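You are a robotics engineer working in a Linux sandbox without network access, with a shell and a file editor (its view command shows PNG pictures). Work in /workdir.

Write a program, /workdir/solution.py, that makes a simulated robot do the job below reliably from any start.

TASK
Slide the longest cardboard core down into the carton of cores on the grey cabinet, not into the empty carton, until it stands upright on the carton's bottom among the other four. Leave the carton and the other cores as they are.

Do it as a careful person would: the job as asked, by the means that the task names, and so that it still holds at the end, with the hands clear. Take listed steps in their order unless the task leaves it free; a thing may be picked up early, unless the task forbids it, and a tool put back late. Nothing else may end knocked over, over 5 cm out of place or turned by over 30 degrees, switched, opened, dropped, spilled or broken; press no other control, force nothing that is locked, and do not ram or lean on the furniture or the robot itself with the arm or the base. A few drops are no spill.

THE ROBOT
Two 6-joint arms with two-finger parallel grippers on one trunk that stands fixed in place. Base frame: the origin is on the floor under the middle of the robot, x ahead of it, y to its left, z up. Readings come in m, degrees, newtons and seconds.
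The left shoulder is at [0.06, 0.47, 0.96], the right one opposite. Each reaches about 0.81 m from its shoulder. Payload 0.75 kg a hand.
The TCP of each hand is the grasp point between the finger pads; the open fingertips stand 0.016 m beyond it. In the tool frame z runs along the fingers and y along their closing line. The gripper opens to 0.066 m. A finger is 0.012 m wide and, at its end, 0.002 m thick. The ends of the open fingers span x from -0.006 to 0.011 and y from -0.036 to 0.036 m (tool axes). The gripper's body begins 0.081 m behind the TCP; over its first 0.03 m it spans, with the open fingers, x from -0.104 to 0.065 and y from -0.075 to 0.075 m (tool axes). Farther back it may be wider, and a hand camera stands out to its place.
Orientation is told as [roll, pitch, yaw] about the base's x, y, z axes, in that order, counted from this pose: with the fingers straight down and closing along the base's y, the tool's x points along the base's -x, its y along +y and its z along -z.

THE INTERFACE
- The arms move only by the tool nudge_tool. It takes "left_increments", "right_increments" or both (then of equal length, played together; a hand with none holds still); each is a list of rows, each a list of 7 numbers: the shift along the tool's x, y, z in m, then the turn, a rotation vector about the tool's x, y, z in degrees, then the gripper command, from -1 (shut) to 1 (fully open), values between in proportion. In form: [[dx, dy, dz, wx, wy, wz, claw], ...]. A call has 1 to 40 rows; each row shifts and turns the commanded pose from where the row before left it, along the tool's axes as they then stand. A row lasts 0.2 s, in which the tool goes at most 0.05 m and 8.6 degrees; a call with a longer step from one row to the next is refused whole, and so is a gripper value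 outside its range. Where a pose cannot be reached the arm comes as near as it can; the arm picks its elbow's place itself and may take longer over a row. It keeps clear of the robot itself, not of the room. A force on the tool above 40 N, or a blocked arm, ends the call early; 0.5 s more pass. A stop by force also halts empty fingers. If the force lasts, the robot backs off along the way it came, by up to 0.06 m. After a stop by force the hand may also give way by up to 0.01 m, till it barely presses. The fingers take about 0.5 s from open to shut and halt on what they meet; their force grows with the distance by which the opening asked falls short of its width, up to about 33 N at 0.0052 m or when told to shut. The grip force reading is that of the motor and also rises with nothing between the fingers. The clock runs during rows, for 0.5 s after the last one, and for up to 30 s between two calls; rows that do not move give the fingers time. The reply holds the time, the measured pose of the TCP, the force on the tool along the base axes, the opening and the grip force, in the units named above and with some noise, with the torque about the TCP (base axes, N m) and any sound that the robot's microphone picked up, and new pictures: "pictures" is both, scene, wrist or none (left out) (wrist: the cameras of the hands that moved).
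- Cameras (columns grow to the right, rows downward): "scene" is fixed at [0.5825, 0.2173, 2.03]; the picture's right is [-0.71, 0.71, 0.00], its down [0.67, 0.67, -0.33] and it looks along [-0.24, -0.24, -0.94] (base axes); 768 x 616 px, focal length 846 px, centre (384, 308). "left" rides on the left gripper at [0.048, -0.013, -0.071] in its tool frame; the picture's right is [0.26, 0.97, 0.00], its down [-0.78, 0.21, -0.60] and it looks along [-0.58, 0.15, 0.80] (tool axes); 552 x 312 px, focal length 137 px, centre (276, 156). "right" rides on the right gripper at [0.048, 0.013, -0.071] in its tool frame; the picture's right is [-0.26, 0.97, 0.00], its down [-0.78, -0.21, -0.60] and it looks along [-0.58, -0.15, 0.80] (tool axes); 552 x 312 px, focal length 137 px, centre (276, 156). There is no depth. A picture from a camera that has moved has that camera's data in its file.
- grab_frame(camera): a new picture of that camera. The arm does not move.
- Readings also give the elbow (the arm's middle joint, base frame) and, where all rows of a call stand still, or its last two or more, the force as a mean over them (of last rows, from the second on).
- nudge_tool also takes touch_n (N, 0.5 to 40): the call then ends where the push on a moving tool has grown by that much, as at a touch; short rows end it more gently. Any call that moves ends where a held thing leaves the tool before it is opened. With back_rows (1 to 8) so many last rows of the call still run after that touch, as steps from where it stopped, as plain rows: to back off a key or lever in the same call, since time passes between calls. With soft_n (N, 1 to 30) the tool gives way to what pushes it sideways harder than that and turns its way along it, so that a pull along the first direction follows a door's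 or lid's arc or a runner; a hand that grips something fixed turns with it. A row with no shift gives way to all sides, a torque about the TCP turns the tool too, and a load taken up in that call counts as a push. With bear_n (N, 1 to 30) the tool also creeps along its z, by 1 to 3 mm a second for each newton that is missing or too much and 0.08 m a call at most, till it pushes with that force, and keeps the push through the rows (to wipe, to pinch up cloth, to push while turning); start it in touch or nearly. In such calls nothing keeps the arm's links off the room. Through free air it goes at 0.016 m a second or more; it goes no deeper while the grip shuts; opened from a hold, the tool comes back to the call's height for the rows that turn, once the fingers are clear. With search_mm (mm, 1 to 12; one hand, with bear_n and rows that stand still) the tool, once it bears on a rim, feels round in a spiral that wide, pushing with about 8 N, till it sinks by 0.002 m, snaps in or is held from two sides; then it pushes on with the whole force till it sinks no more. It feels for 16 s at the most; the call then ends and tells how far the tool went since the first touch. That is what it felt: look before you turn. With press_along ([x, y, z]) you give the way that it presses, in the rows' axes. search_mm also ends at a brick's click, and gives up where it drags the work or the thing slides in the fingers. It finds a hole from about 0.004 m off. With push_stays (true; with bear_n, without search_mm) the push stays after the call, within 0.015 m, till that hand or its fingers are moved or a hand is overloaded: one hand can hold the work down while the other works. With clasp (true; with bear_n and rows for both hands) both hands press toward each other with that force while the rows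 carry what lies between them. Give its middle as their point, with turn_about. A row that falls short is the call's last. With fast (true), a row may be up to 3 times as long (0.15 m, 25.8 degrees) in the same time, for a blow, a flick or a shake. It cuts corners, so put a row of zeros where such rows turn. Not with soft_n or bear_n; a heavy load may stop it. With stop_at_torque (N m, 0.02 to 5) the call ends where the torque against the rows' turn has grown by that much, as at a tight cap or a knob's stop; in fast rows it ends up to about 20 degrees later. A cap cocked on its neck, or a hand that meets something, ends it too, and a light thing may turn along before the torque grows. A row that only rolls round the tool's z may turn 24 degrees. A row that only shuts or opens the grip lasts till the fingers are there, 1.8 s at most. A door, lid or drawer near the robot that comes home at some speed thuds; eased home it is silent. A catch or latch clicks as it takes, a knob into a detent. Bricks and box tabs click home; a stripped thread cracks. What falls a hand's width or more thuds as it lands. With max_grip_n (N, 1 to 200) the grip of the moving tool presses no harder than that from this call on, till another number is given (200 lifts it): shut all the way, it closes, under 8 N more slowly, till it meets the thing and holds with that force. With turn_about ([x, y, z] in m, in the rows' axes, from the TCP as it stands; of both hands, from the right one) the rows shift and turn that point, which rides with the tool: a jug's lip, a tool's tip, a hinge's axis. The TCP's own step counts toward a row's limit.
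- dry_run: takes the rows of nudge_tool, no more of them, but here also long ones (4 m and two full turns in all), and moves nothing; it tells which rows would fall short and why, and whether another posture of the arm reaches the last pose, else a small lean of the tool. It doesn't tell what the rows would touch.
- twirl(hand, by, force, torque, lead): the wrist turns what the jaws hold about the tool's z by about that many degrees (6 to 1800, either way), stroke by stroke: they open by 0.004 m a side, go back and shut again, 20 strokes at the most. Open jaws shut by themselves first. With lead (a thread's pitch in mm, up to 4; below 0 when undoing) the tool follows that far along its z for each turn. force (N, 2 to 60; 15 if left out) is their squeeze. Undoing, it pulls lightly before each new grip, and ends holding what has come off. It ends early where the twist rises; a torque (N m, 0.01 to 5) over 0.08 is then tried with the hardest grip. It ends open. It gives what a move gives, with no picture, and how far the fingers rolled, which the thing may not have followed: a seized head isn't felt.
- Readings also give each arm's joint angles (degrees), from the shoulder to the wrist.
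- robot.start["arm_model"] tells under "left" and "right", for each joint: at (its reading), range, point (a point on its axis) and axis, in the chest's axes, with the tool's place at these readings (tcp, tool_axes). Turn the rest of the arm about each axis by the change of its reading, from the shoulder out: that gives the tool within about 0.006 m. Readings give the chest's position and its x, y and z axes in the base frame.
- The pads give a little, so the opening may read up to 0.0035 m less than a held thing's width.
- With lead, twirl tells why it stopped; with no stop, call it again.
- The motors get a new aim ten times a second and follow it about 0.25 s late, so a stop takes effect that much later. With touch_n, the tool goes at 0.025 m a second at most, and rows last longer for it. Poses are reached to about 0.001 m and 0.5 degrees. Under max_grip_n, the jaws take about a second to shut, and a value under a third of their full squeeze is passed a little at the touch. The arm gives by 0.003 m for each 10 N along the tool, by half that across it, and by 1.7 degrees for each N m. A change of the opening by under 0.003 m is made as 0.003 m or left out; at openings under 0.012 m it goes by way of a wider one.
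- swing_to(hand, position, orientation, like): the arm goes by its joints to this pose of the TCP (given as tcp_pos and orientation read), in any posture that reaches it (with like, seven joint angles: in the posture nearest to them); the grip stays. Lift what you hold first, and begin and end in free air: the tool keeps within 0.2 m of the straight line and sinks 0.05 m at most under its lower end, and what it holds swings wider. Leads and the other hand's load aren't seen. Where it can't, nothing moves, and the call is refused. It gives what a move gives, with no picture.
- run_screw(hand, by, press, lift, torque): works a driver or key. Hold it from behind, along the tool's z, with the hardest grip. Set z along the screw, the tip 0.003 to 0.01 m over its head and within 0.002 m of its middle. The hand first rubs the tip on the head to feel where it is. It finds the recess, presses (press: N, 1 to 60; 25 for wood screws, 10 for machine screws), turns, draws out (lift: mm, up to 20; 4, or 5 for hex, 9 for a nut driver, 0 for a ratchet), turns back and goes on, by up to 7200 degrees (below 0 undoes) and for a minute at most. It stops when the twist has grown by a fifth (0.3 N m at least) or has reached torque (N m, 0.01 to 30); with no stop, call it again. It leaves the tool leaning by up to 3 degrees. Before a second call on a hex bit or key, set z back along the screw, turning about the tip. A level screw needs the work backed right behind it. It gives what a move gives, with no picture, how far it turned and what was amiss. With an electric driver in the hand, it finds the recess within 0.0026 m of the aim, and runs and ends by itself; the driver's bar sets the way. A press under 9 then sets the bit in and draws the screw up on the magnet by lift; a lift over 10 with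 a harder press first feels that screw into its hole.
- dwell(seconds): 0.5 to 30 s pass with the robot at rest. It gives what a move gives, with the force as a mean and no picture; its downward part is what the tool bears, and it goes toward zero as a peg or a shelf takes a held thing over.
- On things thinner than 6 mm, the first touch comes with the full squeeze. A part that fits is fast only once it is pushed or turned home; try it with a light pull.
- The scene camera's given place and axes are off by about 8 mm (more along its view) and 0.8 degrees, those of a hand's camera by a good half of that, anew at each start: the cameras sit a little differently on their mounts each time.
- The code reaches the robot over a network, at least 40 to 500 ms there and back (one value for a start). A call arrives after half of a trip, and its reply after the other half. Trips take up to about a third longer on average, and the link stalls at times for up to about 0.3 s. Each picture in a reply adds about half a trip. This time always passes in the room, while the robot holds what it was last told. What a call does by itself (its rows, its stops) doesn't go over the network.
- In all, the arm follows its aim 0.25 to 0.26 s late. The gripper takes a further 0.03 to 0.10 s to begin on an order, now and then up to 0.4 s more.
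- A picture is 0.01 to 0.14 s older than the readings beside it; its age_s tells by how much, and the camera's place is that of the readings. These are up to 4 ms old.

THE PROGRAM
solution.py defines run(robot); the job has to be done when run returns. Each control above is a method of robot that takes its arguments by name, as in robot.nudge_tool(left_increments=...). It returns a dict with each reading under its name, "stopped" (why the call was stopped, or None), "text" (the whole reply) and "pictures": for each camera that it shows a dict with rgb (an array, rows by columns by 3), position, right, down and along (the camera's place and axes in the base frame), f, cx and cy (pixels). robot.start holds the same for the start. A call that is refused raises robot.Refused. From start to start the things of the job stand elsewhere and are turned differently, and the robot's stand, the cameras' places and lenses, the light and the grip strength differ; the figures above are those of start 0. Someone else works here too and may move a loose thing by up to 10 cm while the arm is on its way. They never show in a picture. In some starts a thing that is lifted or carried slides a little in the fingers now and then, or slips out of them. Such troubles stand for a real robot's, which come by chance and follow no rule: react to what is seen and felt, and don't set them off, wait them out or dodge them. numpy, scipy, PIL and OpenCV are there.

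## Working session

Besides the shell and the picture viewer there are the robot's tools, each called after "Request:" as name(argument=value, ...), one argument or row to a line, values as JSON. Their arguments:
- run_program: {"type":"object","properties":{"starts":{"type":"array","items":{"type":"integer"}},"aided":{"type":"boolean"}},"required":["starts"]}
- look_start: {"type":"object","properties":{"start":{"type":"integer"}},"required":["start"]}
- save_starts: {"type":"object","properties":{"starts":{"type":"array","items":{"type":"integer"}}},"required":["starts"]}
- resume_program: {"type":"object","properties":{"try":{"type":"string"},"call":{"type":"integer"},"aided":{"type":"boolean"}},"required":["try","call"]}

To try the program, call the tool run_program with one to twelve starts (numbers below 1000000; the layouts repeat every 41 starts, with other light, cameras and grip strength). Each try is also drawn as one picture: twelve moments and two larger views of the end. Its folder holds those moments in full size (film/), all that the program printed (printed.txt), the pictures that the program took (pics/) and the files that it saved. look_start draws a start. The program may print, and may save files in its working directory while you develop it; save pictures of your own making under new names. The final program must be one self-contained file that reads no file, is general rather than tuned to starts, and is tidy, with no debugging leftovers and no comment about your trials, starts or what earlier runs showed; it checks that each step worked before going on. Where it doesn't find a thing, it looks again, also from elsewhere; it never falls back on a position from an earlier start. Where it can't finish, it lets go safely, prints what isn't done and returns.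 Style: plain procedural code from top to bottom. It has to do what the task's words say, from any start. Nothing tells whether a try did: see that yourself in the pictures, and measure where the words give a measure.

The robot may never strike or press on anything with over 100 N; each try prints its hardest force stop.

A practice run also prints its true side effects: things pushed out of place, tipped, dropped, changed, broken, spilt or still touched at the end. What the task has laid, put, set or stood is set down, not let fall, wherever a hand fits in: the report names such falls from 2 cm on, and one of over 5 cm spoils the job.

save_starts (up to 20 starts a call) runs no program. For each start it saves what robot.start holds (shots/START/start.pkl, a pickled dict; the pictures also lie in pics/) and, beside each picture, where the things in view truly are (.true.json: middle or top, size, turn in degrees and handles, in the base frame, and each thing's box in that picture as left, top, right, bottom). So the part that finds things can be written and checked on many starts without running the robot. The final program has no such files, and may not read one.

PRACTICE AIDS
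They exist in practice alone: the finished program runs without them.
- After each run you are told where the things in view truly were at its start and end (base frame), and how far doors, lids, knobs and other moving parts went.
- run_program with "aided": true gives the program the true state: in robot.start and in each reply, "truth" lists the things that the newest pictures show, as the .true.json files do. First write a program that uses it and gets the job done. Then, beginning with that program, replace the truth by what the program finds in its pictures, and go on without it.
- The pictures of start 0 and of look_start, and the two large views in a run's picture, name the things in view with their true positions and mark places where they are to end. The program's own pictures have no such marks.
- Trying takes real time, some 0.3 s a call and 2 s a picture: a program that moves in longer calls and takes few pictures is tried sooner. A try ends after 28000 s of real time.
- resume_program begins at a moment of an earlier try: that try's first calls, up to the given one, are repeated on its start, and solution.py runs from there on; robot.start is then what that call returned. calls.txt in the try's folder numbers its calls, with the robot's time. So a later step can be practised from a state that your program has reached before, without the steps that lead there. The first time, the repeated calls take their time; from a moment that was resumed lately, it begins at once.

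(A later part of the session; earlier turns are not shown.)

View /workdir/viz/m0.png

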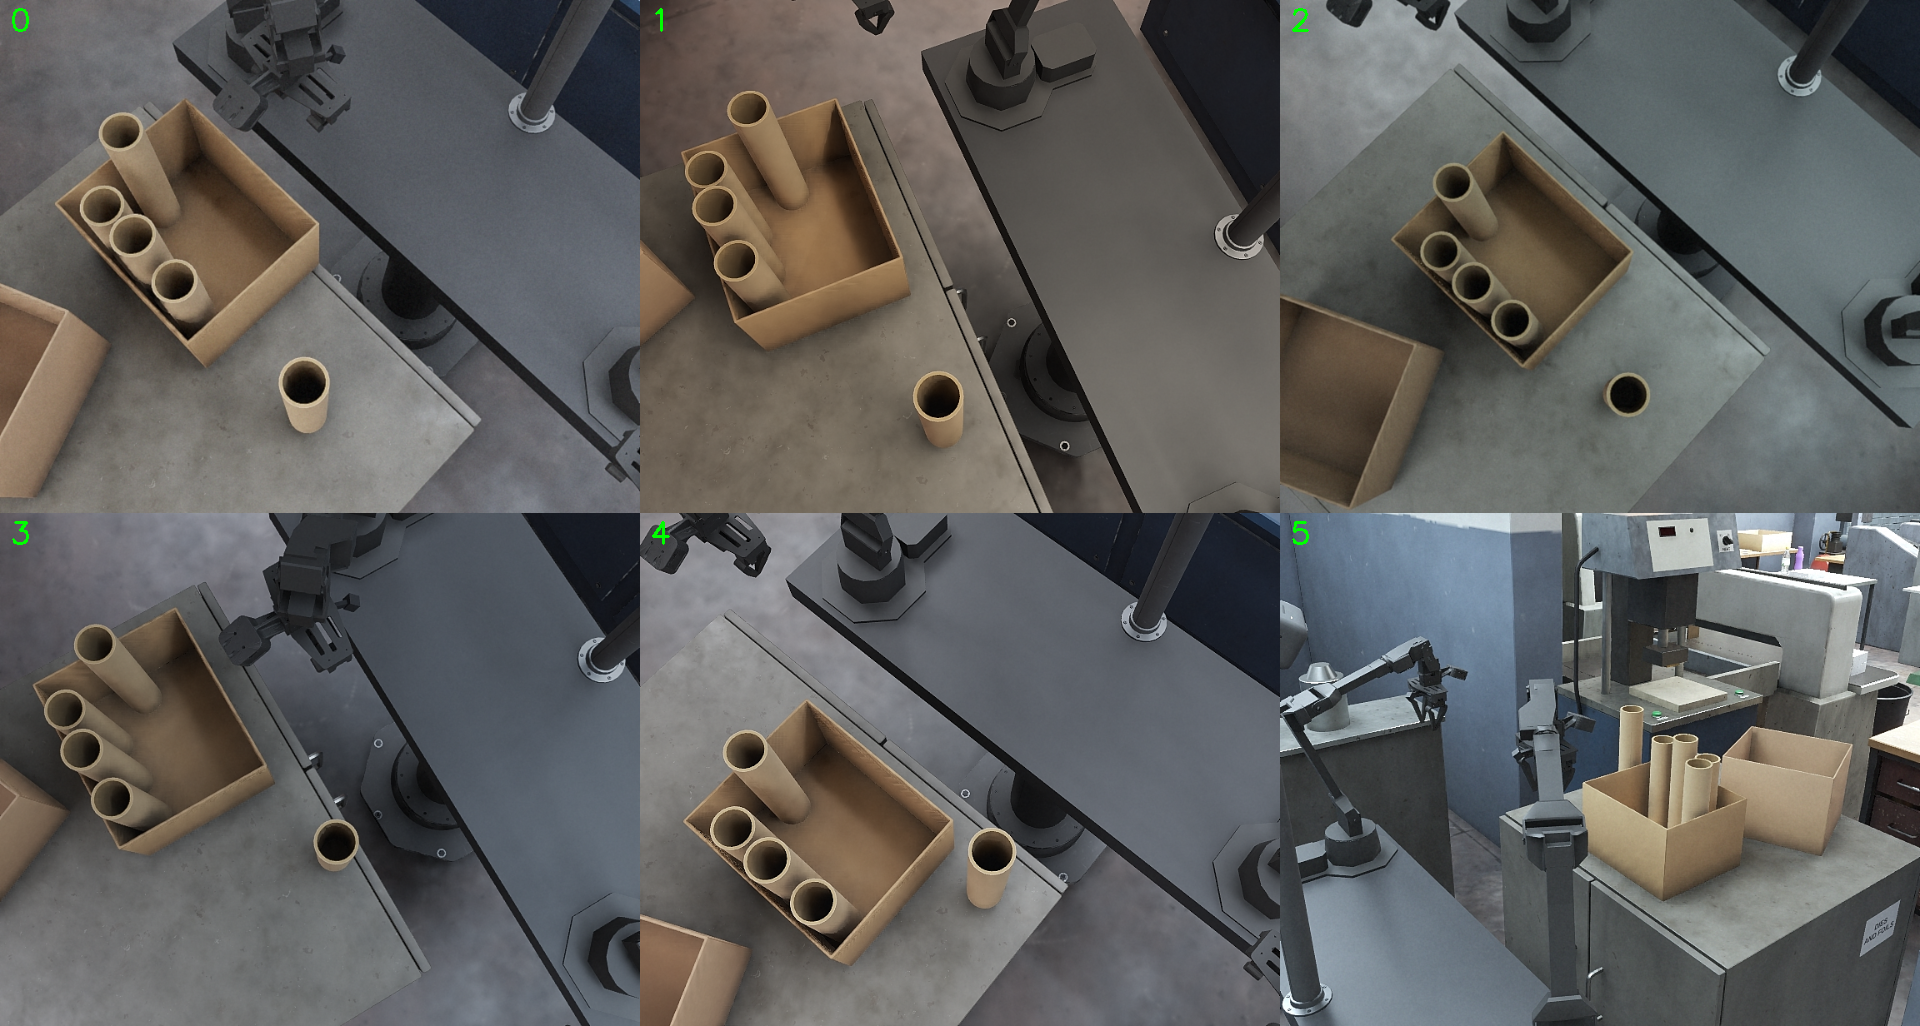

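View /workdir/viz/m6.png

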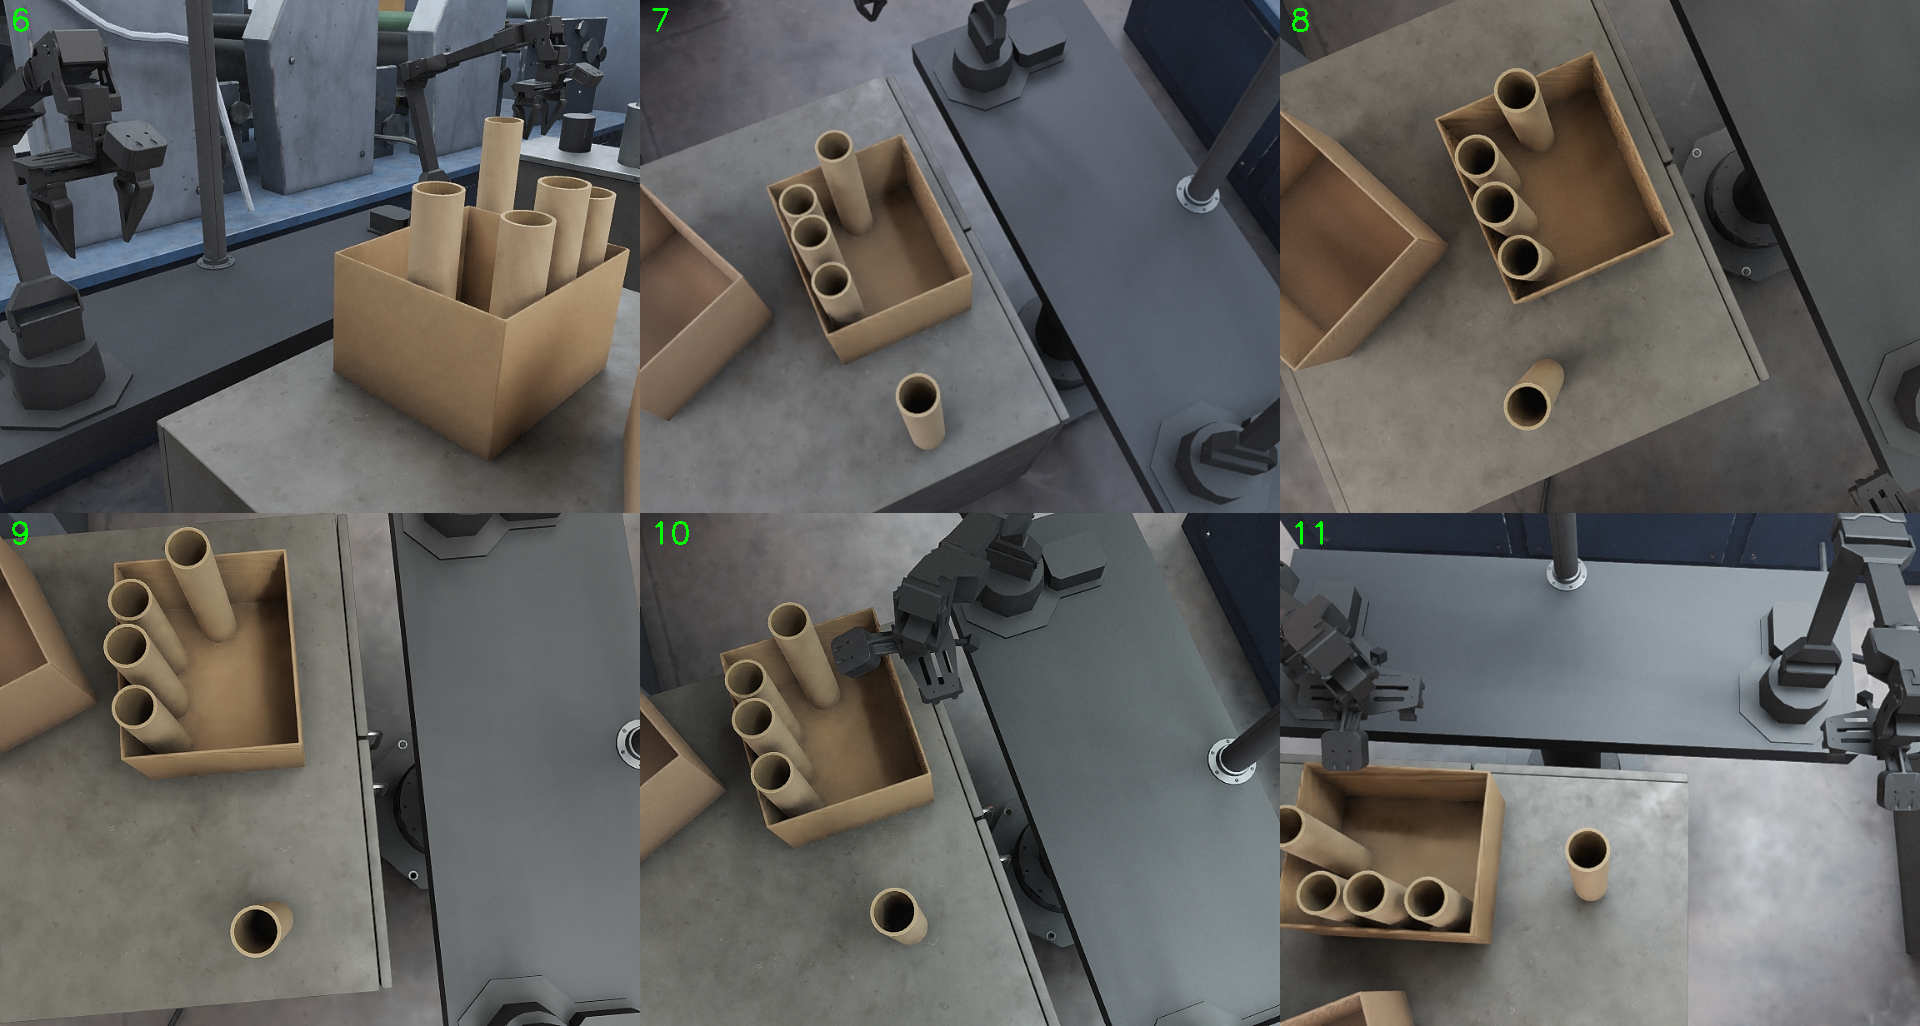

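View /workdir/viz/m12.png

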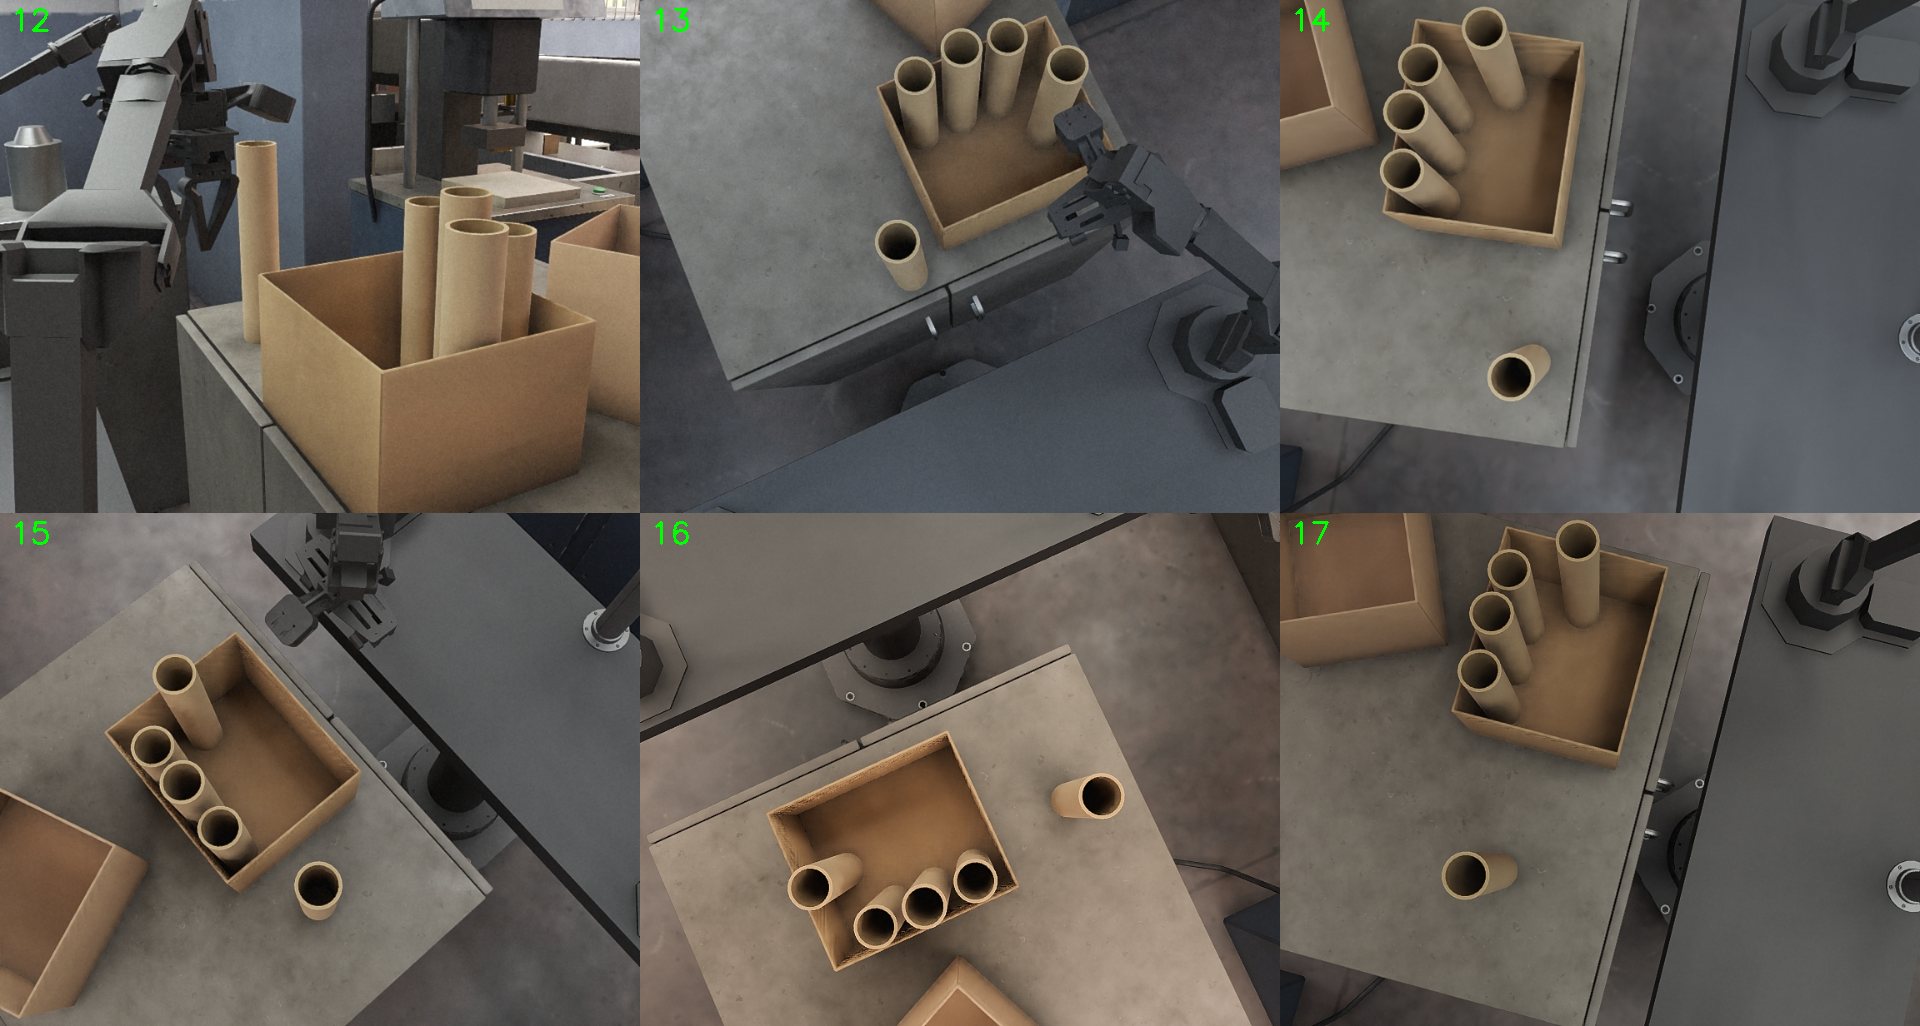

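View /workdir/viz/m18.png

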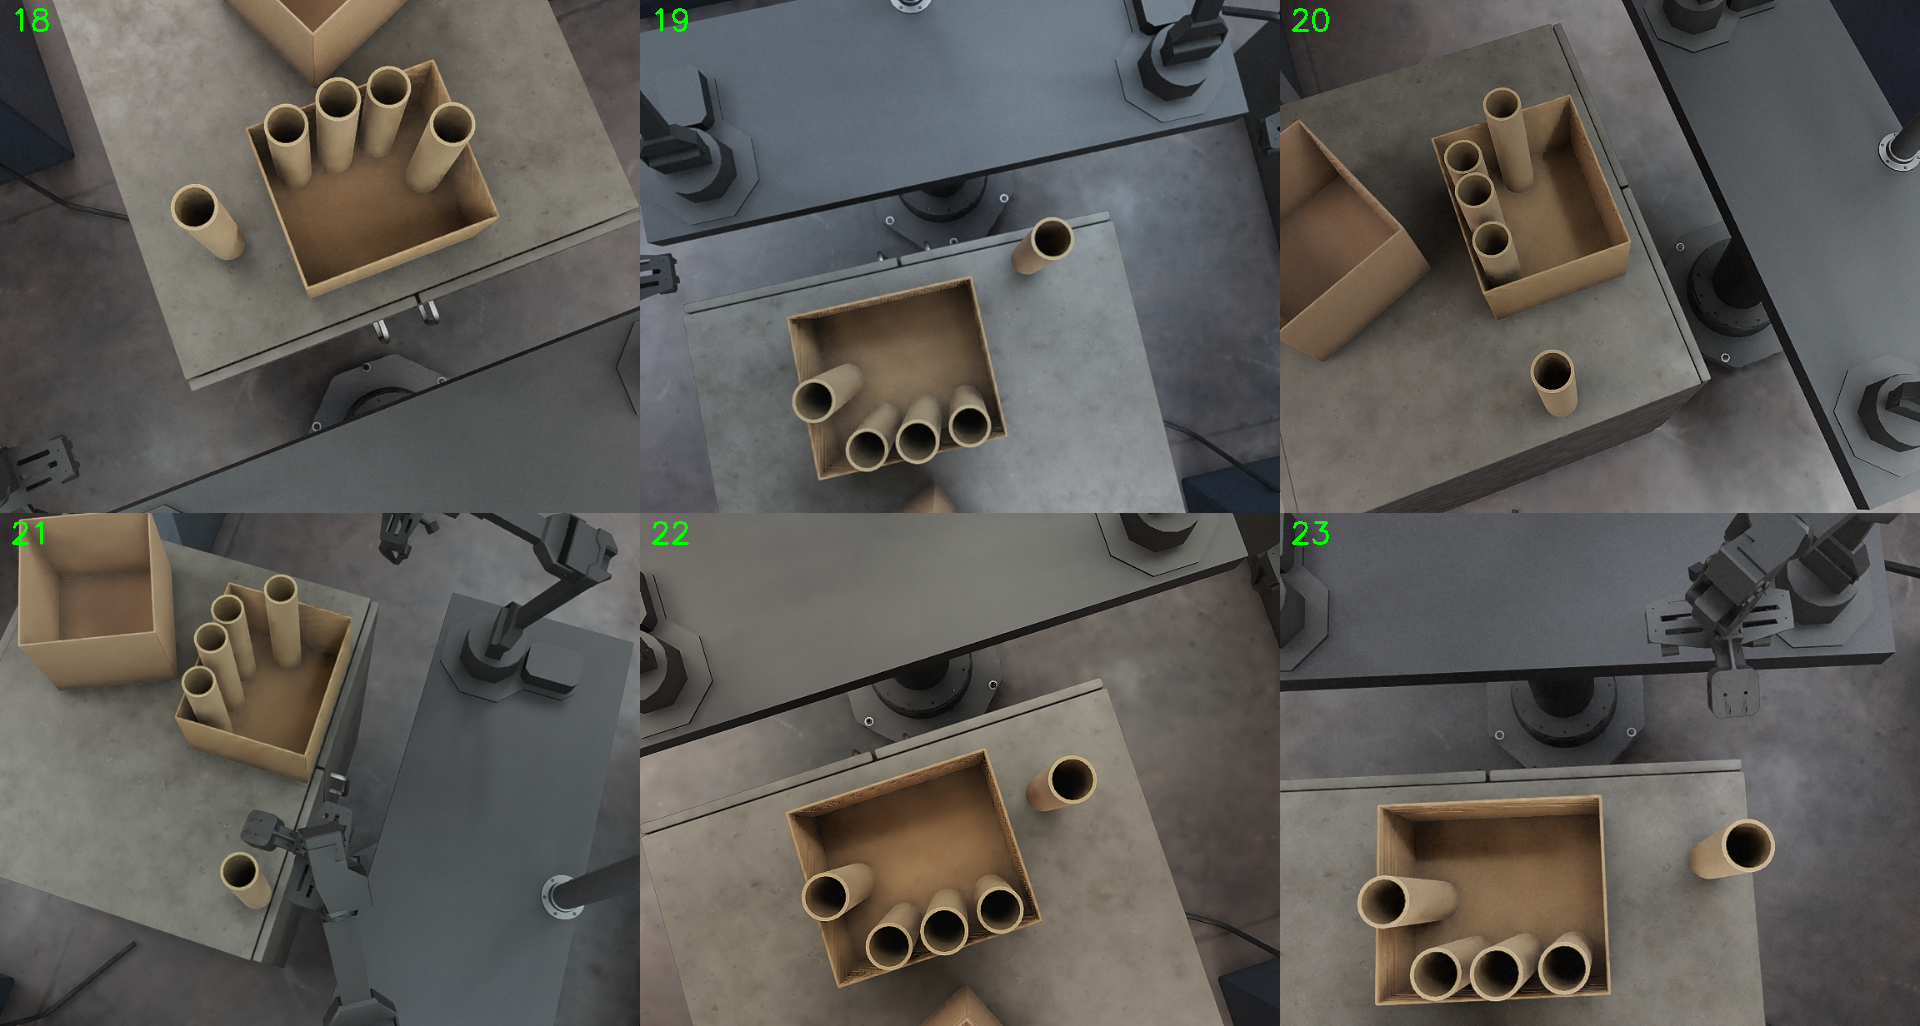

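View /workdir/viz/m24.png

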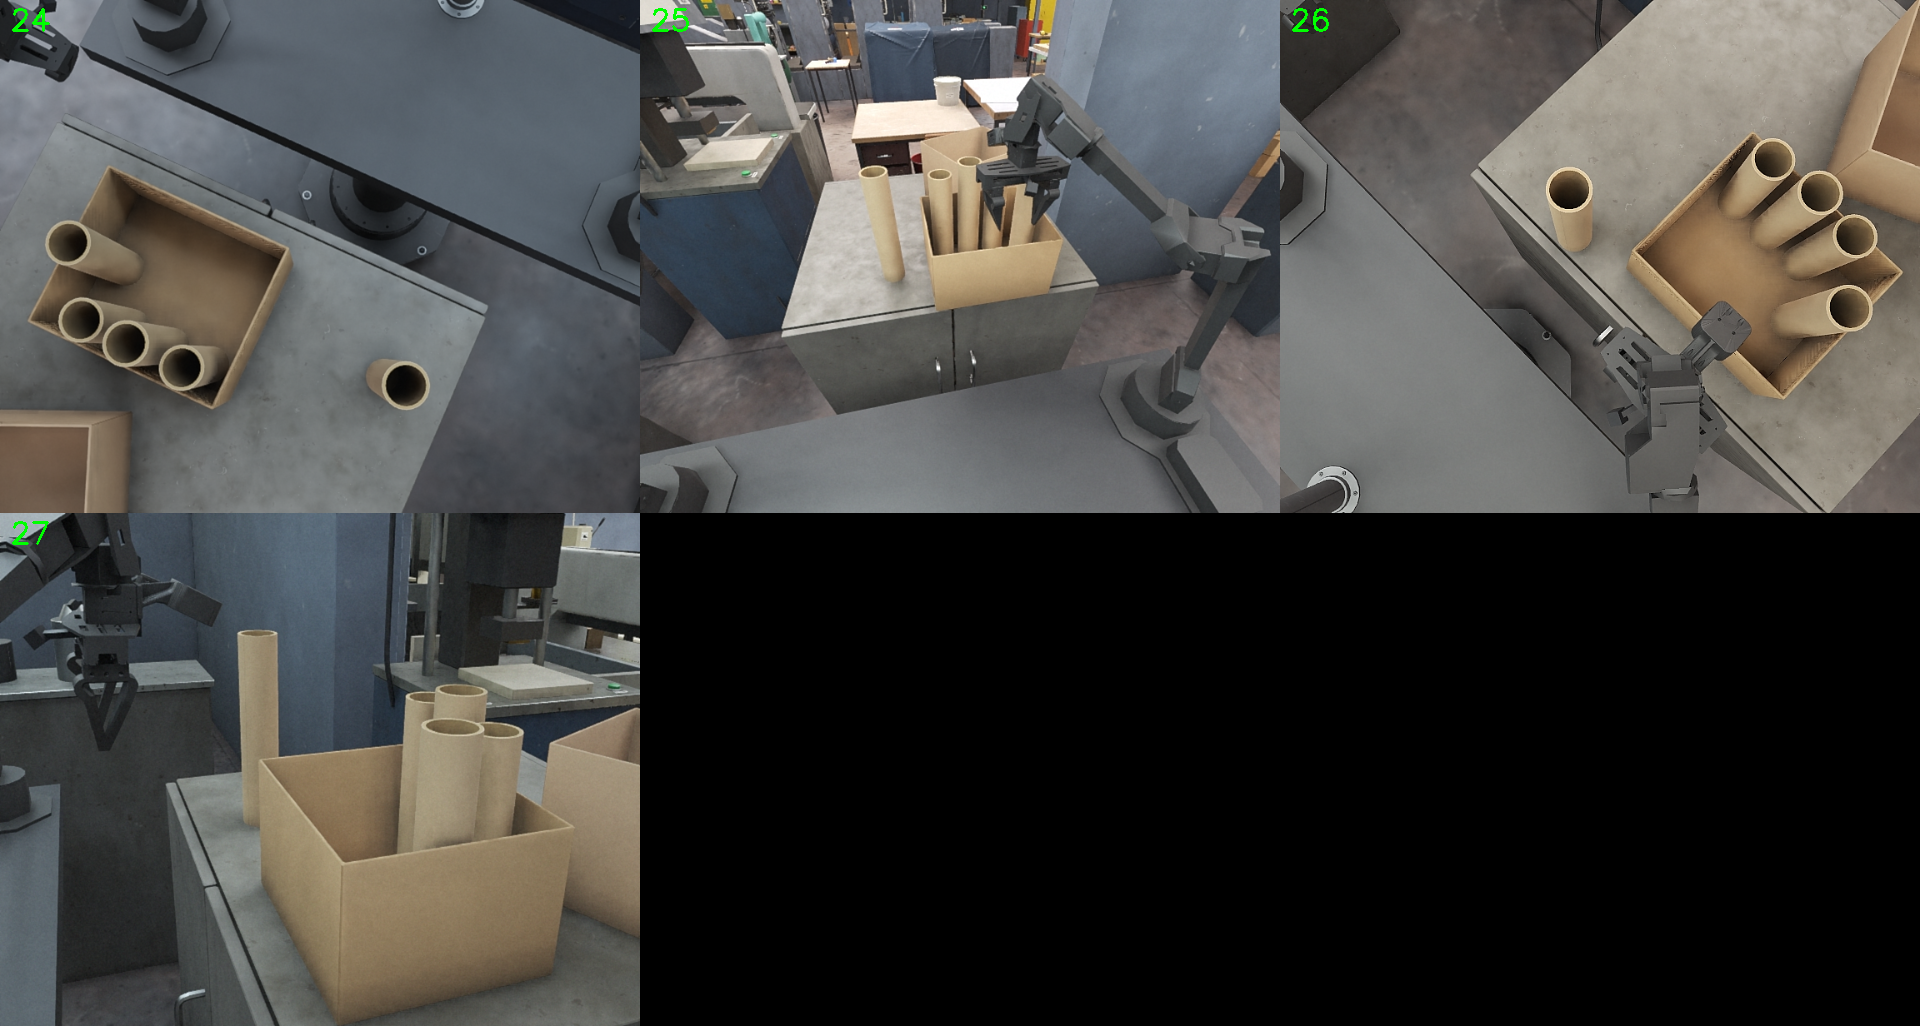

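```bash
cd /workdir && cat > reach.py <<'E'
import json, numpy as np
for i in range(28):
    t=json.load(open(f'shots/{i}/pics/000_scene.true.json'))['things']
    core=[a for a in t if a['name']=='cardboard core' and a['size'][2]>0.28][0]['centre'][:2]
    c=[a for a in t if a['name']=='cardboard core' and abs(a['size'][2]-0.265)<.001]
    c=min(c,key=lambda a:a['centre'][1])['centre']; box=(c[0],round(c[1]+0.1,3))
    L=np.array([.06,.47]);R=np.array([.06,-.47])
    d=lambda a,b:round(float(np.linalg.norm(np.array(a)-b)),3)
    print(i,core,box,'L core',d(core,L),'L box',d(box,L),'| R core',d(core,R),'R box',d(box,R))
E
python3 reach.py
cat > solution.py <<'E'
import pickle
import numpy as np
from scipy.spatial.transform import Rotation as Rot

DOWN = np.diag([-1.0, 1.0, -1.0])
LEVEL = np.array([[0, 0, 1.0], [0, 1, 0], [-1, 0, 0]])
HAND = 0.2
SH = {'left': np.array([.06, .47, .96]), 'right': np.array([.06, -.47, .96])}
S = {}
LOG = []

def rot(axes, angles):
    return Rot.from_euler(axes, angles, degrees=True).as_matrix()

def tool_pose(hand):
    return np.array(S[hand + '_tcp_pos']), rot('xyz', S[hand + '_orientation']) @ DOWN

def posture(hand, pose):
    p, R = pose
    w = p - HAND * R[:, 2] - SH[hand]
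    az = np.degrees(np.arctan2(w[1], w[0]))
    e = Rot.from_matrix(rot('z', -az) @ R @ LEVEL.T).as_euler('YZX', degrees=True)
    return np.array([az, np.hypot(w[0], w[1]), w[2], *e])

def pose_of(hand, q):
    R = rot('z', q[0]) @ rot('YZX', q[3:]) @ LEVEL
    return SH[hand] + rot('z', q[0]) @ [q[1], 0, q[2]] + HAND * R[:, 2], R

def level(hand, p, dip=0):
    d = np.array(p) - SH[hand]
    return np.array([np.degrees(np.arctan2(d[1], d[0])), np.hypot(d[0], d[1]) - HAND*np.cos(np.radians(dip)), d[2]+HAND*np.sin(np.radians(dip)), dip, 0, 0])

def note(tag, r):
    S.update(r)
    LOG.append((tag, r))
    print(tag, 't', r.get('clock'), 'stop', r['stopped'])
    for h in ('left', 'right'):
        if h + '_tcp_pos' in r and h in tag:
            print('   ', r[h + '_tcp_pos'], posture(h, tool_pose(h)).round(3).tolist(), 'F', r[h + '_ft_force'], r[h + '_moment'], 'w', r[h + '_grip_width'], r[h + '_grasp_force'], 'q', r[h + '_joint angles'])

def move(robot, tag, hand, qs, claw, step=0.03, pictures='none', **kw):
    q0 = posture(hand, tool_pose(hand))
    poses = [tool_pose(hand)]
    for q in qs:
        q = np.array(q, float)
        fine = [pose_of(hand, q0 + (q - q0) * t) for t in np.linspace(0, 1, 21)]
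        dist = max(np.linalg.norm(a[0] - b[0]) for a, b in zip(fine, fine[1:])) * 20
        ang = max(Rot.from_matrix(a[1].T @ b[1]).magnitude() for a, b in zip(fine, fine[1:])) * 20
        n = int(max(1, np.ceil(dist / step), np.ceil(np.degrees(ang) / 7.5)))
        poses += [pose_of(hand, q0 + (q - q0) * t) for t in np.linspace(0, 1, n + 1)[1:]]
        q0 = q
    rows = [[*(a[1].T @ (b[0] - a[0])), *Rot.from_matrix(a[1].T @ b[1]).as_rotvec(degrees=True), claw] for a, b in zip(poses, poses[1:])]
    rows = np.array(rows).tolist()
    for i in range(0, len(rows), 40):
        r = robot.nudge_tool(**{hand + '_increments': rows[i:i + 40]}, pictures=pictures if i + 40 >= len(rows) else 'none', **kw)
        note(tag + ' ' + hand, r)
        if r['stopped']:
            print(r['text'])
            break
    p, R = tool_pose(hand)
    print('    err', (p - poses[-1][0]).round(4), Rot.from_matrix(poses[-1][1].T @ R).as_rotvec(degrees=True).round(2))
    return r

def truth(r):
    t = r['truth']
    t = t['things'] if isinstance(t, dict) else t
    return t

def run(robot):
    note('start left right', robot.start)
    t = truth(robot.start)
    core = np.array([a for a in t if a['name'] == 'cardboard core' and a['size'][2] > 0.28][0]['centre'])
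    c = min([a for a in t if a['name'] == 'cardboard core' and abs(a['size'][2] - 0.265) < .001], key=lambda a: a['centre'][1])['centre']
    box = np.array([c[0], c[1] + 0.1])
    for hand, s in (('left', -1), ('right', 1)):
        q = posture(hand, tool_pose(hand))
        q1 = q.copy(); q1[1] = 0.2; q1[2] = 0.52
        move(robot, 'survey', hand, [q1, [s * 38, 0.22, 0.545, 35, 0, -s * 165]], 1, pictures='both')
    hand = 'right'
    move(robot, 'unroll', hand, [[38, 0.22, 0.5, 0, 0, 0]], 1, pictures='wrist')
    g = level(hand, [core[0], core[1], 1.205])
    for back in (0.12, 0.06, 0.0):
        q = g.copy(); q[1] -= back
        hi = q.copy(); hi[2] += 0.1
        move(robot, 'approach', hand, [hi, q] if back > 0.1 else [q], 1, step=0.03 if back > 0.1 else 0.01, pictures='both')
    r = robot.nudge_tool(**{hand + '_increments': [[0] * 6 + [-1]] * 3}, max_grip_n=12, pictures='both')
    note('shut ' + hand, r); print(r['text'])
    note('dwell ' + hand, robot.dwell(seconds=1))
    q = g.copy(); q[2] += 0.015
    move(robot, 'lift', hand, [q], -1, step=0.005, pictures='both')
    note('dwell ' + hand, robot.dwell(seconds=1))
    A = level(hand, [box[0] - 0.07, box[1] + 0.2, 1.40])
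    move(robot, 'carry', hand, [A], -1, step=0.015, pictures='both')
    A2 = level(hand, [box[0] - 0.07, box[1] + 0.2, 1.40], -20)
    move(robot, 'tilt', hand, [A2], -1, step=0.015, pictures='both')
    move(robot, 'untilt', hand, [A], -1, step=0.015, pictures='both')
    P = [box[0] - 0.03, box[1] + 0.04]
    move(robot, 'over', hand, [level(hand, [*P, 1.40])], -1, step=0.015, pictures='both')
    move(robot, 'down', hand, [level(hand, [*P, 1.25])], -1, step=0.015, pictures='both')
    r = move(robot, 'touch', hand, [level(hand, [*P, 1.20])], -1, step=0.002, pictures='both', touch_n=2)
    r = robot.nudge_tool(**{hand + '_increments': [[0] * 6 + [1]] * 3}, pictures='both')
    note('open ' + hand, r)
    q = posture(hand, tool_pose(hand)); q[1] -= 0.06
    q2 = q.copy(); q2[2] += 0.15
    move(robot, 'back', hand, [q, q2], 1, step=0.015, pictures='both')
    pickle.dump(LOG, open('log.pkl', 'wb'))
E
```

```text
0 [0.5, 0.115] (0.442, -0.18) L core 0.565 L box 0.754 | R core 0.732 R box 0.48
1 [0.421, 0.123] (0.51, -0.23) L core 0.501 L box 0.832 | R core 0.694 R box 0.51
2 [0.505, 0.163] (0.46, -0.11) L core 0.541 L box 0.705 | R core 0.774 R box 0.538
3 [0.415, 0.067] (0.56, -0.223) L core 0.537 L box 0.855 | R core 0.644 R box 0.558
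4 [0.412, 0.108] (0.51, -0.111) L core 0.505 L box 0.735 | R core 0.677 R box 0.576
5 [0.634, 0.05] (0.56, -0.149) L core 0.711 L box 0.796 | R core 0.775 R box 0.594
6 [0.446, 0.101] (0.56, -0.102) L core 0.534 L box 0.76 | R core 0.689 R box 0.621
7 [0.495, 0.227] (0.46, -0.074) L core 0.498 L box 0.675 | R core 0.822 R box 0.563
8 [0.648, 0.157] (0.51, -0.104) L core 0.666 L box 0.729 | R core 0.86 R box 0.58
9 [0.438, 0.239] (0.493, -0.13) L core 0.443 L box 0.74 | R core 0.803 R box 0.551
10 [0.441, 0.099] (0.46, -0.218) L core 0.532 L box 0.796 | R core 0.685 R box 0.473
11 [0.475, 0.092] (0.46, -0.203) L core 0.561 L box 0.783 | R core 0.699 R box 0.481
12 [0.413, 0.1] (0.457, -0.23) L core 0.511 L box 0.805 | R core 0.67 R box 0.464
13 [0.378, -0.035] (0.51, -0.239) L core 0.597 L box 0.84 | R core 0.539 R box 0.506
14 [0.458, 0.128] (0.56, -0.196) L core 0.525 L box 0.833 | R core 0.718 R box 0.57
15 [0.545, 0.039] (0.51, -0.189) L core 0.649 L box 0.798 | R core 0.703 R box 0.531
16 [0.606, 0.141] (0.56, -0.133) L core 0.637 L box 0.783 | R core 0.819 R box 0.603
17 [0.477, 0.151] (0.46, -0.19) L core 0.525 L box 0.772 | R core 0.748 R box 0.488
18 [0.52, 0.17] (0.51, -0.059) L core 0.549 L box 0.695 | R core 0.788 R box 0.609
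19 [0.373, 0.09] (0.51, -0.158) L core 0.492 L box 0.773 | R core 0.642 R box 0.548
20 [0.622, 0.248] (0.56, -0.058) L core 0.604 L box 0.727 | R core 0.912 R box 0.648
21 [0.368, 0.189] (0.463, -0.18) L core 0.417 L box 0.765 | R core 0.727 R box 0.496
22 [0.469, 0.105] (0.51, -0.11) L core 0.548 L box 0.734 | R core 0.706 R box 0.576
23 [0.519, 0.242] (0.56, -0.05) L core 0.513 L box 0.721 | R core 0.847 R box 0.653
24 [0.494, 0.145] (0.51, -0.199) L core 0.542 L box 0.806 | R core 0.753 R box 0.525
25 [0.461, 0.051] (0.437, -0.18) L core 0.58 L box 0.751 | R core 0.657 R box 0.476
26 [0.371, 0.012] (0.51, -0.223) L core 0.554 L box 0.826 | R core 0.574 R box 0.513
27 [0.491, 0.038] (0.56, -0.292) L core 0.61 L box 0.911 | R core 0.666 R box 0.531
```

Request:
run_program(
  starts=[0],
  aided=true,
)

```text
start 0: the program ran to its end; ended at 49 s after 18 calls; force stops 0; side effects: none; picture: runs/003_start0/film.png
truly, at the start (base frame, m): cardboard core middle [0.5, 0.115, 1.095], turned 157.0 degrees; scrap carton top [0.442, -0.18, 0.954], turned 90.0 degrees; cardboard core middle [0.442, -0.28, 1.086], turned 90.0 degrees; tube carton middle [0.442, -0.18, 1.035], turned 90.0 degrees; cardboard core middle [0.522, -0.16, 1.086], turned 90.0 degrees; cardboard core middle [0.522, -0.09, 1.074], turned 90.0 degrees; cardboard core middle [0.522, -0.23, 1.074], turned 90.0 degrees
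truly, at the end (base frame, m): cardboard core middle [0.424, -0.122, 1.099], turned 143.0 degrees; scrap carton top [0.442, -0.18, 0.954], turned 90.0 degrees; cardboard core middle [0.442, -0.28, 1.086], turned 90.0 degrees; cardboard core middle [0.522, -0.16, 1.086], turned 90.0 degrees; cardboard core middle [0.522, -0.23, 1.074], turned 90.0 degrees; cardboard core middle [0.522, -0.09, 1.074], turned 90.0 degrees; tube carton middle [0.442, -0.18, 1.035], turned 90.0 degrees
78] [57.695, 0.365, 0.45, -2.3, -0.495, 0.028] F [-11.2, -16.7, -21.5] [0.18, -0.15, -0.07] w 0.0529 9.8 q [57.7, 11.1, 0.0, 45.2, -1.0, 31.5, 0.8]
    err [-0.0086 -0.0134  0.0178] [ 0.31 -2.3   0.04]
over right t 36.8 stop None
    [0.4197, -0.1317, 1.3893] [43.067, 0.294, 0.435, 1.577, 0.436, 0.26] F [10.9, 11.8, 14.1] [-0.31, 0.23, -0.02] w 0.0529 9.7 q [43.0, -6.8, 0.0, 71.2, 1.1, 27.3, -0.8]
    err [ 0.0077  0.0083 -0.0107] [-0.35  1.58  0.27]
down right t 40.1 stop None
    [0.4127, -0.1402, 1.2505] [43.134, 0.283, 0.291, 0.083, -0.134, 0.056] F [11.8, 9.6, 6.5] [-0.27, 0.19, -0.01] w 0.0516 10.0 q [43.1, -14.3, 0.0, 107.1, 0.2, -2.6, -0.2]
    err [ 0.0007 -0.0002  0.0005] [0.15 0.08 0.06]
touch right t 41.8 stop stopped in row 2 (right hand): the force on the tool changed by as much as was asked; the commanded pose now lies on the row's line, as far along as the tool got
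    [0.4124, -0.1408, 1.2468] [43.086, 0.282, 0.288, 0.4, -0.086, 0.002] F [-4.1, -3.8, -5.3] [0.25, -0.21, -0.01] w 0.0516 9.5 q [43.0, -14.4, 0.0, 107.6, 0.2, -2.8, -0.2]
clock: 41.8
left_tcp_pos: [0.2708, 0.4699, 1.2381]
left_orientation: [-0.1, 0.3, 0.1]
left_ft_force: [0.0, -0.7, -0.3]
left_moment: [0.03, -0.11, 0.03]
left_grip_width: 0.0659
left_grasp_force: 0.1
left_joint angles: [-0.1, -17.4, 0.0, 72.0, 0.1, 125.7, 0.0]
left_elbow: [0.027, 0.4699, 1.2639]
right_tcp_pos: [0.4124, -0.1408, 1.2468]
right_orientation: [0.2, -89.6, 42.8]
right_ft_force: [-4.1, -3.8, -5.3]
right_moment: [0.25, -0.21, -0.01]
right_grip_width: 0.0516
right_grasp_force: 9.5
right_joint angles: [43.0, -14.4, 0.0, 107.6, 0.2, -2.8, -0.2]
right_elbow: [0.0479, -0.482, 1.2651]
right joints allow a turn about the tool's z of: [190.0, -190.0]
chest position: [-0.0002, 0.0, 0.9599]
chest axes: [[1.0, 0.0, 0.0], [0.0, 1.0, 0.0], [0.0, 0.0, 1.0]]
stopped in row 2 (right hand): the force on the tool changed by as much as was asked; the commanded pose now lies on the row's line, as far along as the tool got
    err [ 0.0004 -0.0008  0.0468] [0.15 0.4  0.  ]
open right t 43.8 stop None
    [0.4124, -0.1407, 1.2468] [43.101, 0.282, 0.288, 0.388, -0.101, 0.099] F [-1.6, -2.5, -3.8] [-0.07, 0.03, -0.02] w 0.0656 0.0 q [43.1, -14.4, 0.0, 107.6, 0.5, -2.8, -0.5]
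back right t 48.2 stop None
    [0.3633, -0.1858, 1.3994] [43.081, 0.216, 0.438, -0.392, 0.119, 0.081] F [-7.3, -5.4, -13.5] [0.17, -0.23, -0.03] w 0.0656 0.0 q [43.1, -20.8, 0.0, 83.7, 0.0, 26.8, 0.0]
    err [-0.0053 -0.0041  0.0026] [-0.2  -0.78 -0.02]
```

```bash
cd /workdir && ls runs runs/003_start0 runs/003_start0/pics | head -60; head -c 9000 runs/003_start0/printed.txt
```

```text
runs:
003_start0

runs/003_start0:
calls.txt
film
film.png
log.pkl
pics
printed.txt
solution.py

runs/003_start0/pics:
000_left.json
000_left.png
000_right.json
000_right.png
000_scene.json
000_scene.png
001_left.json
001_left.png
001_scene.json
001_scene.png
002_right.json
002_right.png
002_scene.json
002_scene.png
003_right.json
003_right.png
004_right.json
004_right.png
004_scene.json
004_scene.png
005_right.json
005_right.png
005_scene.json
005_scene.png
006_right.json
006_right.png
006_scene.json
006_scene.png
007_right.json
007_right.png
007_scene.json
007_scene.png
009_right.json
009_right.png
009_scene.json
009_scene.png
011_right.json
011_right.png
011_scene.json
011_scene.png
012_right.json
012_right.png
012_scene.json
012_scene.png
013_right.json
013_right.png
013_scene.json
start left right t 0.0 stop None
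    [0.3002, 0.4703, 1.1575] [0.154, 0.242, 0.397, 90.5, -0.1, 0.054] F [0.2, -0.4, 0.3] [-0.01, 0.0, 0.0] w 0.0659 0.0 q [-0.2, -19.3, 0.0, 90.9, 0.1, 108.9, -0.1]
    [0.2497, -0.1488, 1.2028] [59.459, 0.375, 0.443, 90.669, -0.047, 59.458] F [-0.4, 0.6, -0.2] [-0.04, 0.03, -0.01] w 0.0659 0.2 q [59.5, 12.5, 0.0, 44.6, 0.0, 123.5, 59.4]
survey left t 1.5 stop None
    [0.2708, 0.4699, 1.2375] [0.068, 0.212, 0.477, 90.3, -0.1, -0.032] F [-8.2, -0.4, -13.6] [0.03, -0.33, 0.0] w 0.0659 0.1 q [-0.1, -17.5, 0.0, 72.2, 0.1, 125.6, 0.0]
    err [-0.0917  0.2362 -0.1528] [-67.27 -33.24 140.67]
survey right t 3.5 stop None
    [0.2133, -0.2093, 1.231] [59.503, 0.306, 0.471, 91.08, 0.06, 59.498] F [7.7, 14.8, 14.7] [0.15, -0.17, -0.03] w 0.0659 0.1 q [59.5, -0.1, 0.0, 55.4, 0.1, 125.8, 59.5]
    err [-0.1492  0.0244 -0.1593] [  68.06  -34.41 -140.52]
unroll right t 7.7 stop None
    [0.3931, -0.215, 1.4596] [36.919, 0.22, 0.501, 0.42, 1.084, 0.673] F [10.0, 7.6, 17.6] [-0.13, 0.22, 0.01] w 0.0659 0.1 q [36.9, -12.7, 0.0, 62.0, 1.7, 41.1, -0.6]
    err [ 0.0021 -0.0036 -0.0004] [0.   0.42 0.68]
approach right t 11.5 stop None
    [0.4252, 0.0152, 1.2189] [53.092, 0.407, 0.254, -1.265, -0.183, -0.81] F [1.6, 3.1, 6.9] [-0.22, 0.26, -0.02] w 0.0659 0.1 q [53.1, 9.7, 0.0, 86.3, 2.0, -7.2, -2.8]
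    err [-0.0027 -0.0039  0.0139] [ 0.15 -1.26 -0.81]
approach right t 14.0 stop None
    [0.4646, 0.066, 1.1983] [52.933, 0.472, 0.239, 0.3, 0.067, -0.009] F [-12.1, -17.5, -6.4] [0.28, -0.11, 0.01] w 0.0659 0.1 q [52.9, 23.0, 0.0, 69.6, -3.2, -2.3, 3.1]
    err [ 0.0007 -0.001  -0.0067] [ 0.05  0.3  -0.01]
approach right t 16.7 stop None
    [0.4996, 0.1168, 1.204] [53.147, 0.533, 0.245, 0.4, 0.053, -0.014] F [-17.8, -25.1, -11.0] [0.27, -0.11, 0.0] w 0.0659 0.0 q [53.1, 39.9, 0.0, 39.9, 0.5, 10.7, -0.6]
    err [-0.0004  0.0018 -0.001 ] [-0.15  0.4  -0.01]
shut right t 19.4 stop None
    [0.4996, 0.118, 1.2037] [53.149, 0.534, 0.245, 0.38, 0.251, 0.123] F [-9.1, -11.2, -0.2] [-0.36, 0.19, 0.03] w 0.0532 9.9 q [53.1, 40.2, 0.0, 39.3, 1.5, 11.0, -1.4]
clock: 19.4
left_tcp_pos: [0.2708, 0.4699, 1.2381]
left_orientation: [-0.1, 0.3, 0.1]
left_ft_force: [-7.7, 0.3, -15.0]
left_mean force: [-7.86, -0.17, -14.19]
left_moment: [0.02, -0.32, -0.02]
left_grip_width: 0.0659
left_grasp_force: 0.1
left_joint angles: [-0.1, -17.4, 0.0, 72.0, 0.1, 125.7, 0.0]
left_elbow: [0.027, 0.4699, 1.2639]
right_tcp_pos: [0.4996, 0.118, 1.2037]
right_orientation: [18.1, -89.6, 35.3]
right_ft_force: [-9.1, -11.2, -0.2]
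right_mean force: [-15.77, -19.29, -4.7]
right_moment: [-0.36, 0.19, 0.03]
right_grip_width: 0.0532
right_grasp_force: 9.9
right_joint angles: [53.1, 40.2, 0.0, 39.3, 1.5, 11.0, -1.4]
right_elbow: [0.204, -0.2789, 1.151]
right joints allow a turn about the tool's z of: [180.0, -180.0]
chest position: [-0.0002, 0.0, 0.9599]
chest axes: [[1.0, 0.0, 0.0], [0.0, 1.0, 0.0], [0.0, 0.0, 1.0]]
dwell right t 21.6 stop None
    [0.4996, 0.118, 1.2037] [53.149, 0.534, 0.245, 0.378, 0.251, 0.13] F [-9.1, -10.3, -0.3] [-0.38, 0.15, -0.01] w 0.0532 9.1 q [53.1, 40.2, 0.0, 39.3, 1.5, 11.0, -1.4]
lift right t 23.3 stop None
    [0.4993, 0.1161, 1.2208] [53.128, 0.532, 0.261, 0.188, 0.072, -0.069] F [-20.6, -26.7, -12.4] [0.25, -0.14, 0.03] w 0.0532 10.4 q [53.1, 41.1, 0.0, 34.5, 0.3, 14.6, -0.4]
    err [-0.0007  0.0011  0.0008] [-0.15  0.19 -0.07]
dwell right t 25.4 stop None
    [0.4996, 0.1156, 1.2212] [53.069, 0.532, 0.261, 0.027, 0.131, -0.096] F [-6.7, -9.3, -0.5] [-0.19, 0.23, 0.03] w 0.0529 10.0 q [53.1, 41.1, 0.0, 34.4, 0.0, 14.5, -0.2]
carry right t 29.7 stop None
    [0.3816, 0.0307, 1.3753] [57.382, 0.395, 0.423, 2.2, -0.281, 0.042] F [1.4, -0.3, -9.8] [0.28, -0.16, 0.02] w 0.0529 9.5 q [57.4, 14.9, 0.0, 45.4, -0.6, 31.9, 0.5]
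    err [ 0.0096  0.0107 -0.0247] [0.41 2.2  0.04]
tilt right t 31.4 stop None
    [0.3703, 0.0188, 1.4056] [57.527, 0.391, 0.376, -20.3, 0.187, -0.079] F [11.7, 18.6, 12.1] [-0.15, 0.2, -0.03] w 0.0529 10.1 q [57.6, 8.9, 0.0, 63.9, -1.0, -3.1, 0.8]
    err [-0.0017 -0.0012  0.0056] [-0.2  -0.3  -0.07]
untilt right t 33.4 stop None
    [0.3634, 0.0066, 1.4178] [57.695, 0.365, 0.45, -2.3, -0.495, 0.028] F [-11.2, -16.7, -21.5] [0.18, -0.15, -0.07] w 0.0529 9.8 q [57.7, 11.1, 0.0, 45.2, -1.0, 31.5, 0.8]
    err [-0.0086 -0.0134  0.0178] [ 0.31 -2.3   0.04]
over right t 36.8 stop None
    [0.4197, -0.1317, 1.3893] [43.067, 0.294, 0.435, 1.577, 0.436, 0.26] F [10.9, 11.8, 14.1] [-0.31, 0.23, -0.02] w 0.0529 9.7 q [43.0, -6.8, 0.0, 71.2, 1.1, 27.3, -0.8]
    err [ 0.0077  0.0083 -0.0107] [-0.35  1.58  0.27]
down right t 40.1 stop None
    [0.4127, -0.1402, 1.2505] [43.134, 0.283, 0.291, 0.083, -0.134, 0.056] F [11.8, 9.6, 6.5] [-0.27, 0.19, -0.01] w 0.0516 10.0 q [43.1, -14.3, 0.0, 107.1, 0.2, -2.6, -0.2]
    err [ 0.0007 -0.0002  0.0005] [0.15 0.08 0.06]
touch right t 41.8 stop stopped in row 2 (right hand): the force on the tool changed by as much as was asked; the commanded pose now lies on the row's line, as far along as the tool got
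    [0.4124, -0.1408, 1.2468] [43.086, 0.282, 0.288, 0.4, -0.086, 0.002] F [-4.1, -3.8, -5.3] [0.25, -0.21, -0.01] w 0.0516 9.5 q [43.0, -14.4, 0.0, 107.6, 0.2, -2.8, -0.2]
clock: 41.8
left_tcp_pos: [0.2708, 0.4699, 1.2381]
left_orientation: [-0.1, 0.3, 0.1]
left_ft_force: [0.0, -0.7, -0.3]
left_moment: [0.03, -0.11, 0.03]
left_grip_width: 0.0659
left_grasp_force: 0.1
left_joint angles: [-0.1, -17.4, 0.0, 72.0, 0.1, 125.7, 0.0]
left_elbow: [0.027, 0.4699, 1.2639]
right_tcp_pos: [0.4124, -0.1408, 1.2468]
right_orientation: [0.2, -89.6, 42.8]
right_ft_force: [-4.1, -3.8, -5.3]
right_moment: [0.25, -0.21, -0.01]
right_grip_width: 0.0516
right_grasp_force: 9.5
right_joint angles: [43.0, -14.4, 0.0, 107.6, 0.2, -2.8, -0.2]
right_elbow: [0.0479, -0.482, 1.2651]
right joints allow a turn about the tool's z of: [190.0, -190.0]
chest position: [-0.0002, 0.0, 0.9599]
chest axes: [[1.0, 0.0, 0.0], [0.0, 1.0, 0.0], [0.0, 0.0, 1.0]]
stopped in row 2 (right hand): the force on the tool changed by as much as was asked; the commanded pose now lies on the row's line, as far along as the tool got
    err [ 0.0004 -0.0008  0.0468] [0.15 0.4  0.  ]
open right t 43.8 stop None
    [0.4124, -0.1407, 1.2468] [43.101, 0.282, 0.288, 0.388, -0.101, 0.099] F [-1.6, -2.5, -3.8] [-0.07, 0.03, -0.02] w 0.0656 0.0 q [43.1, -14.4, 0.0, 107.6, 0.5, -2.8, -0.5]
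back right t 48.2 stop None
    [0.3633, -0.1858, 1.3994] [43.081, 0.216, 0.438, -0.392, 0.119, 0.081] F [-7.3, -5.4, -13.5] [0.17, -0.23, -0.03] w 0.0656 0.0 q [43.1, -20.8, 0.0, 83.7, 0.0, 26.8, 0.0]
    err [-0.0053 -0.0041  0.0026] [-0.2  -0.78 -0.02]
```

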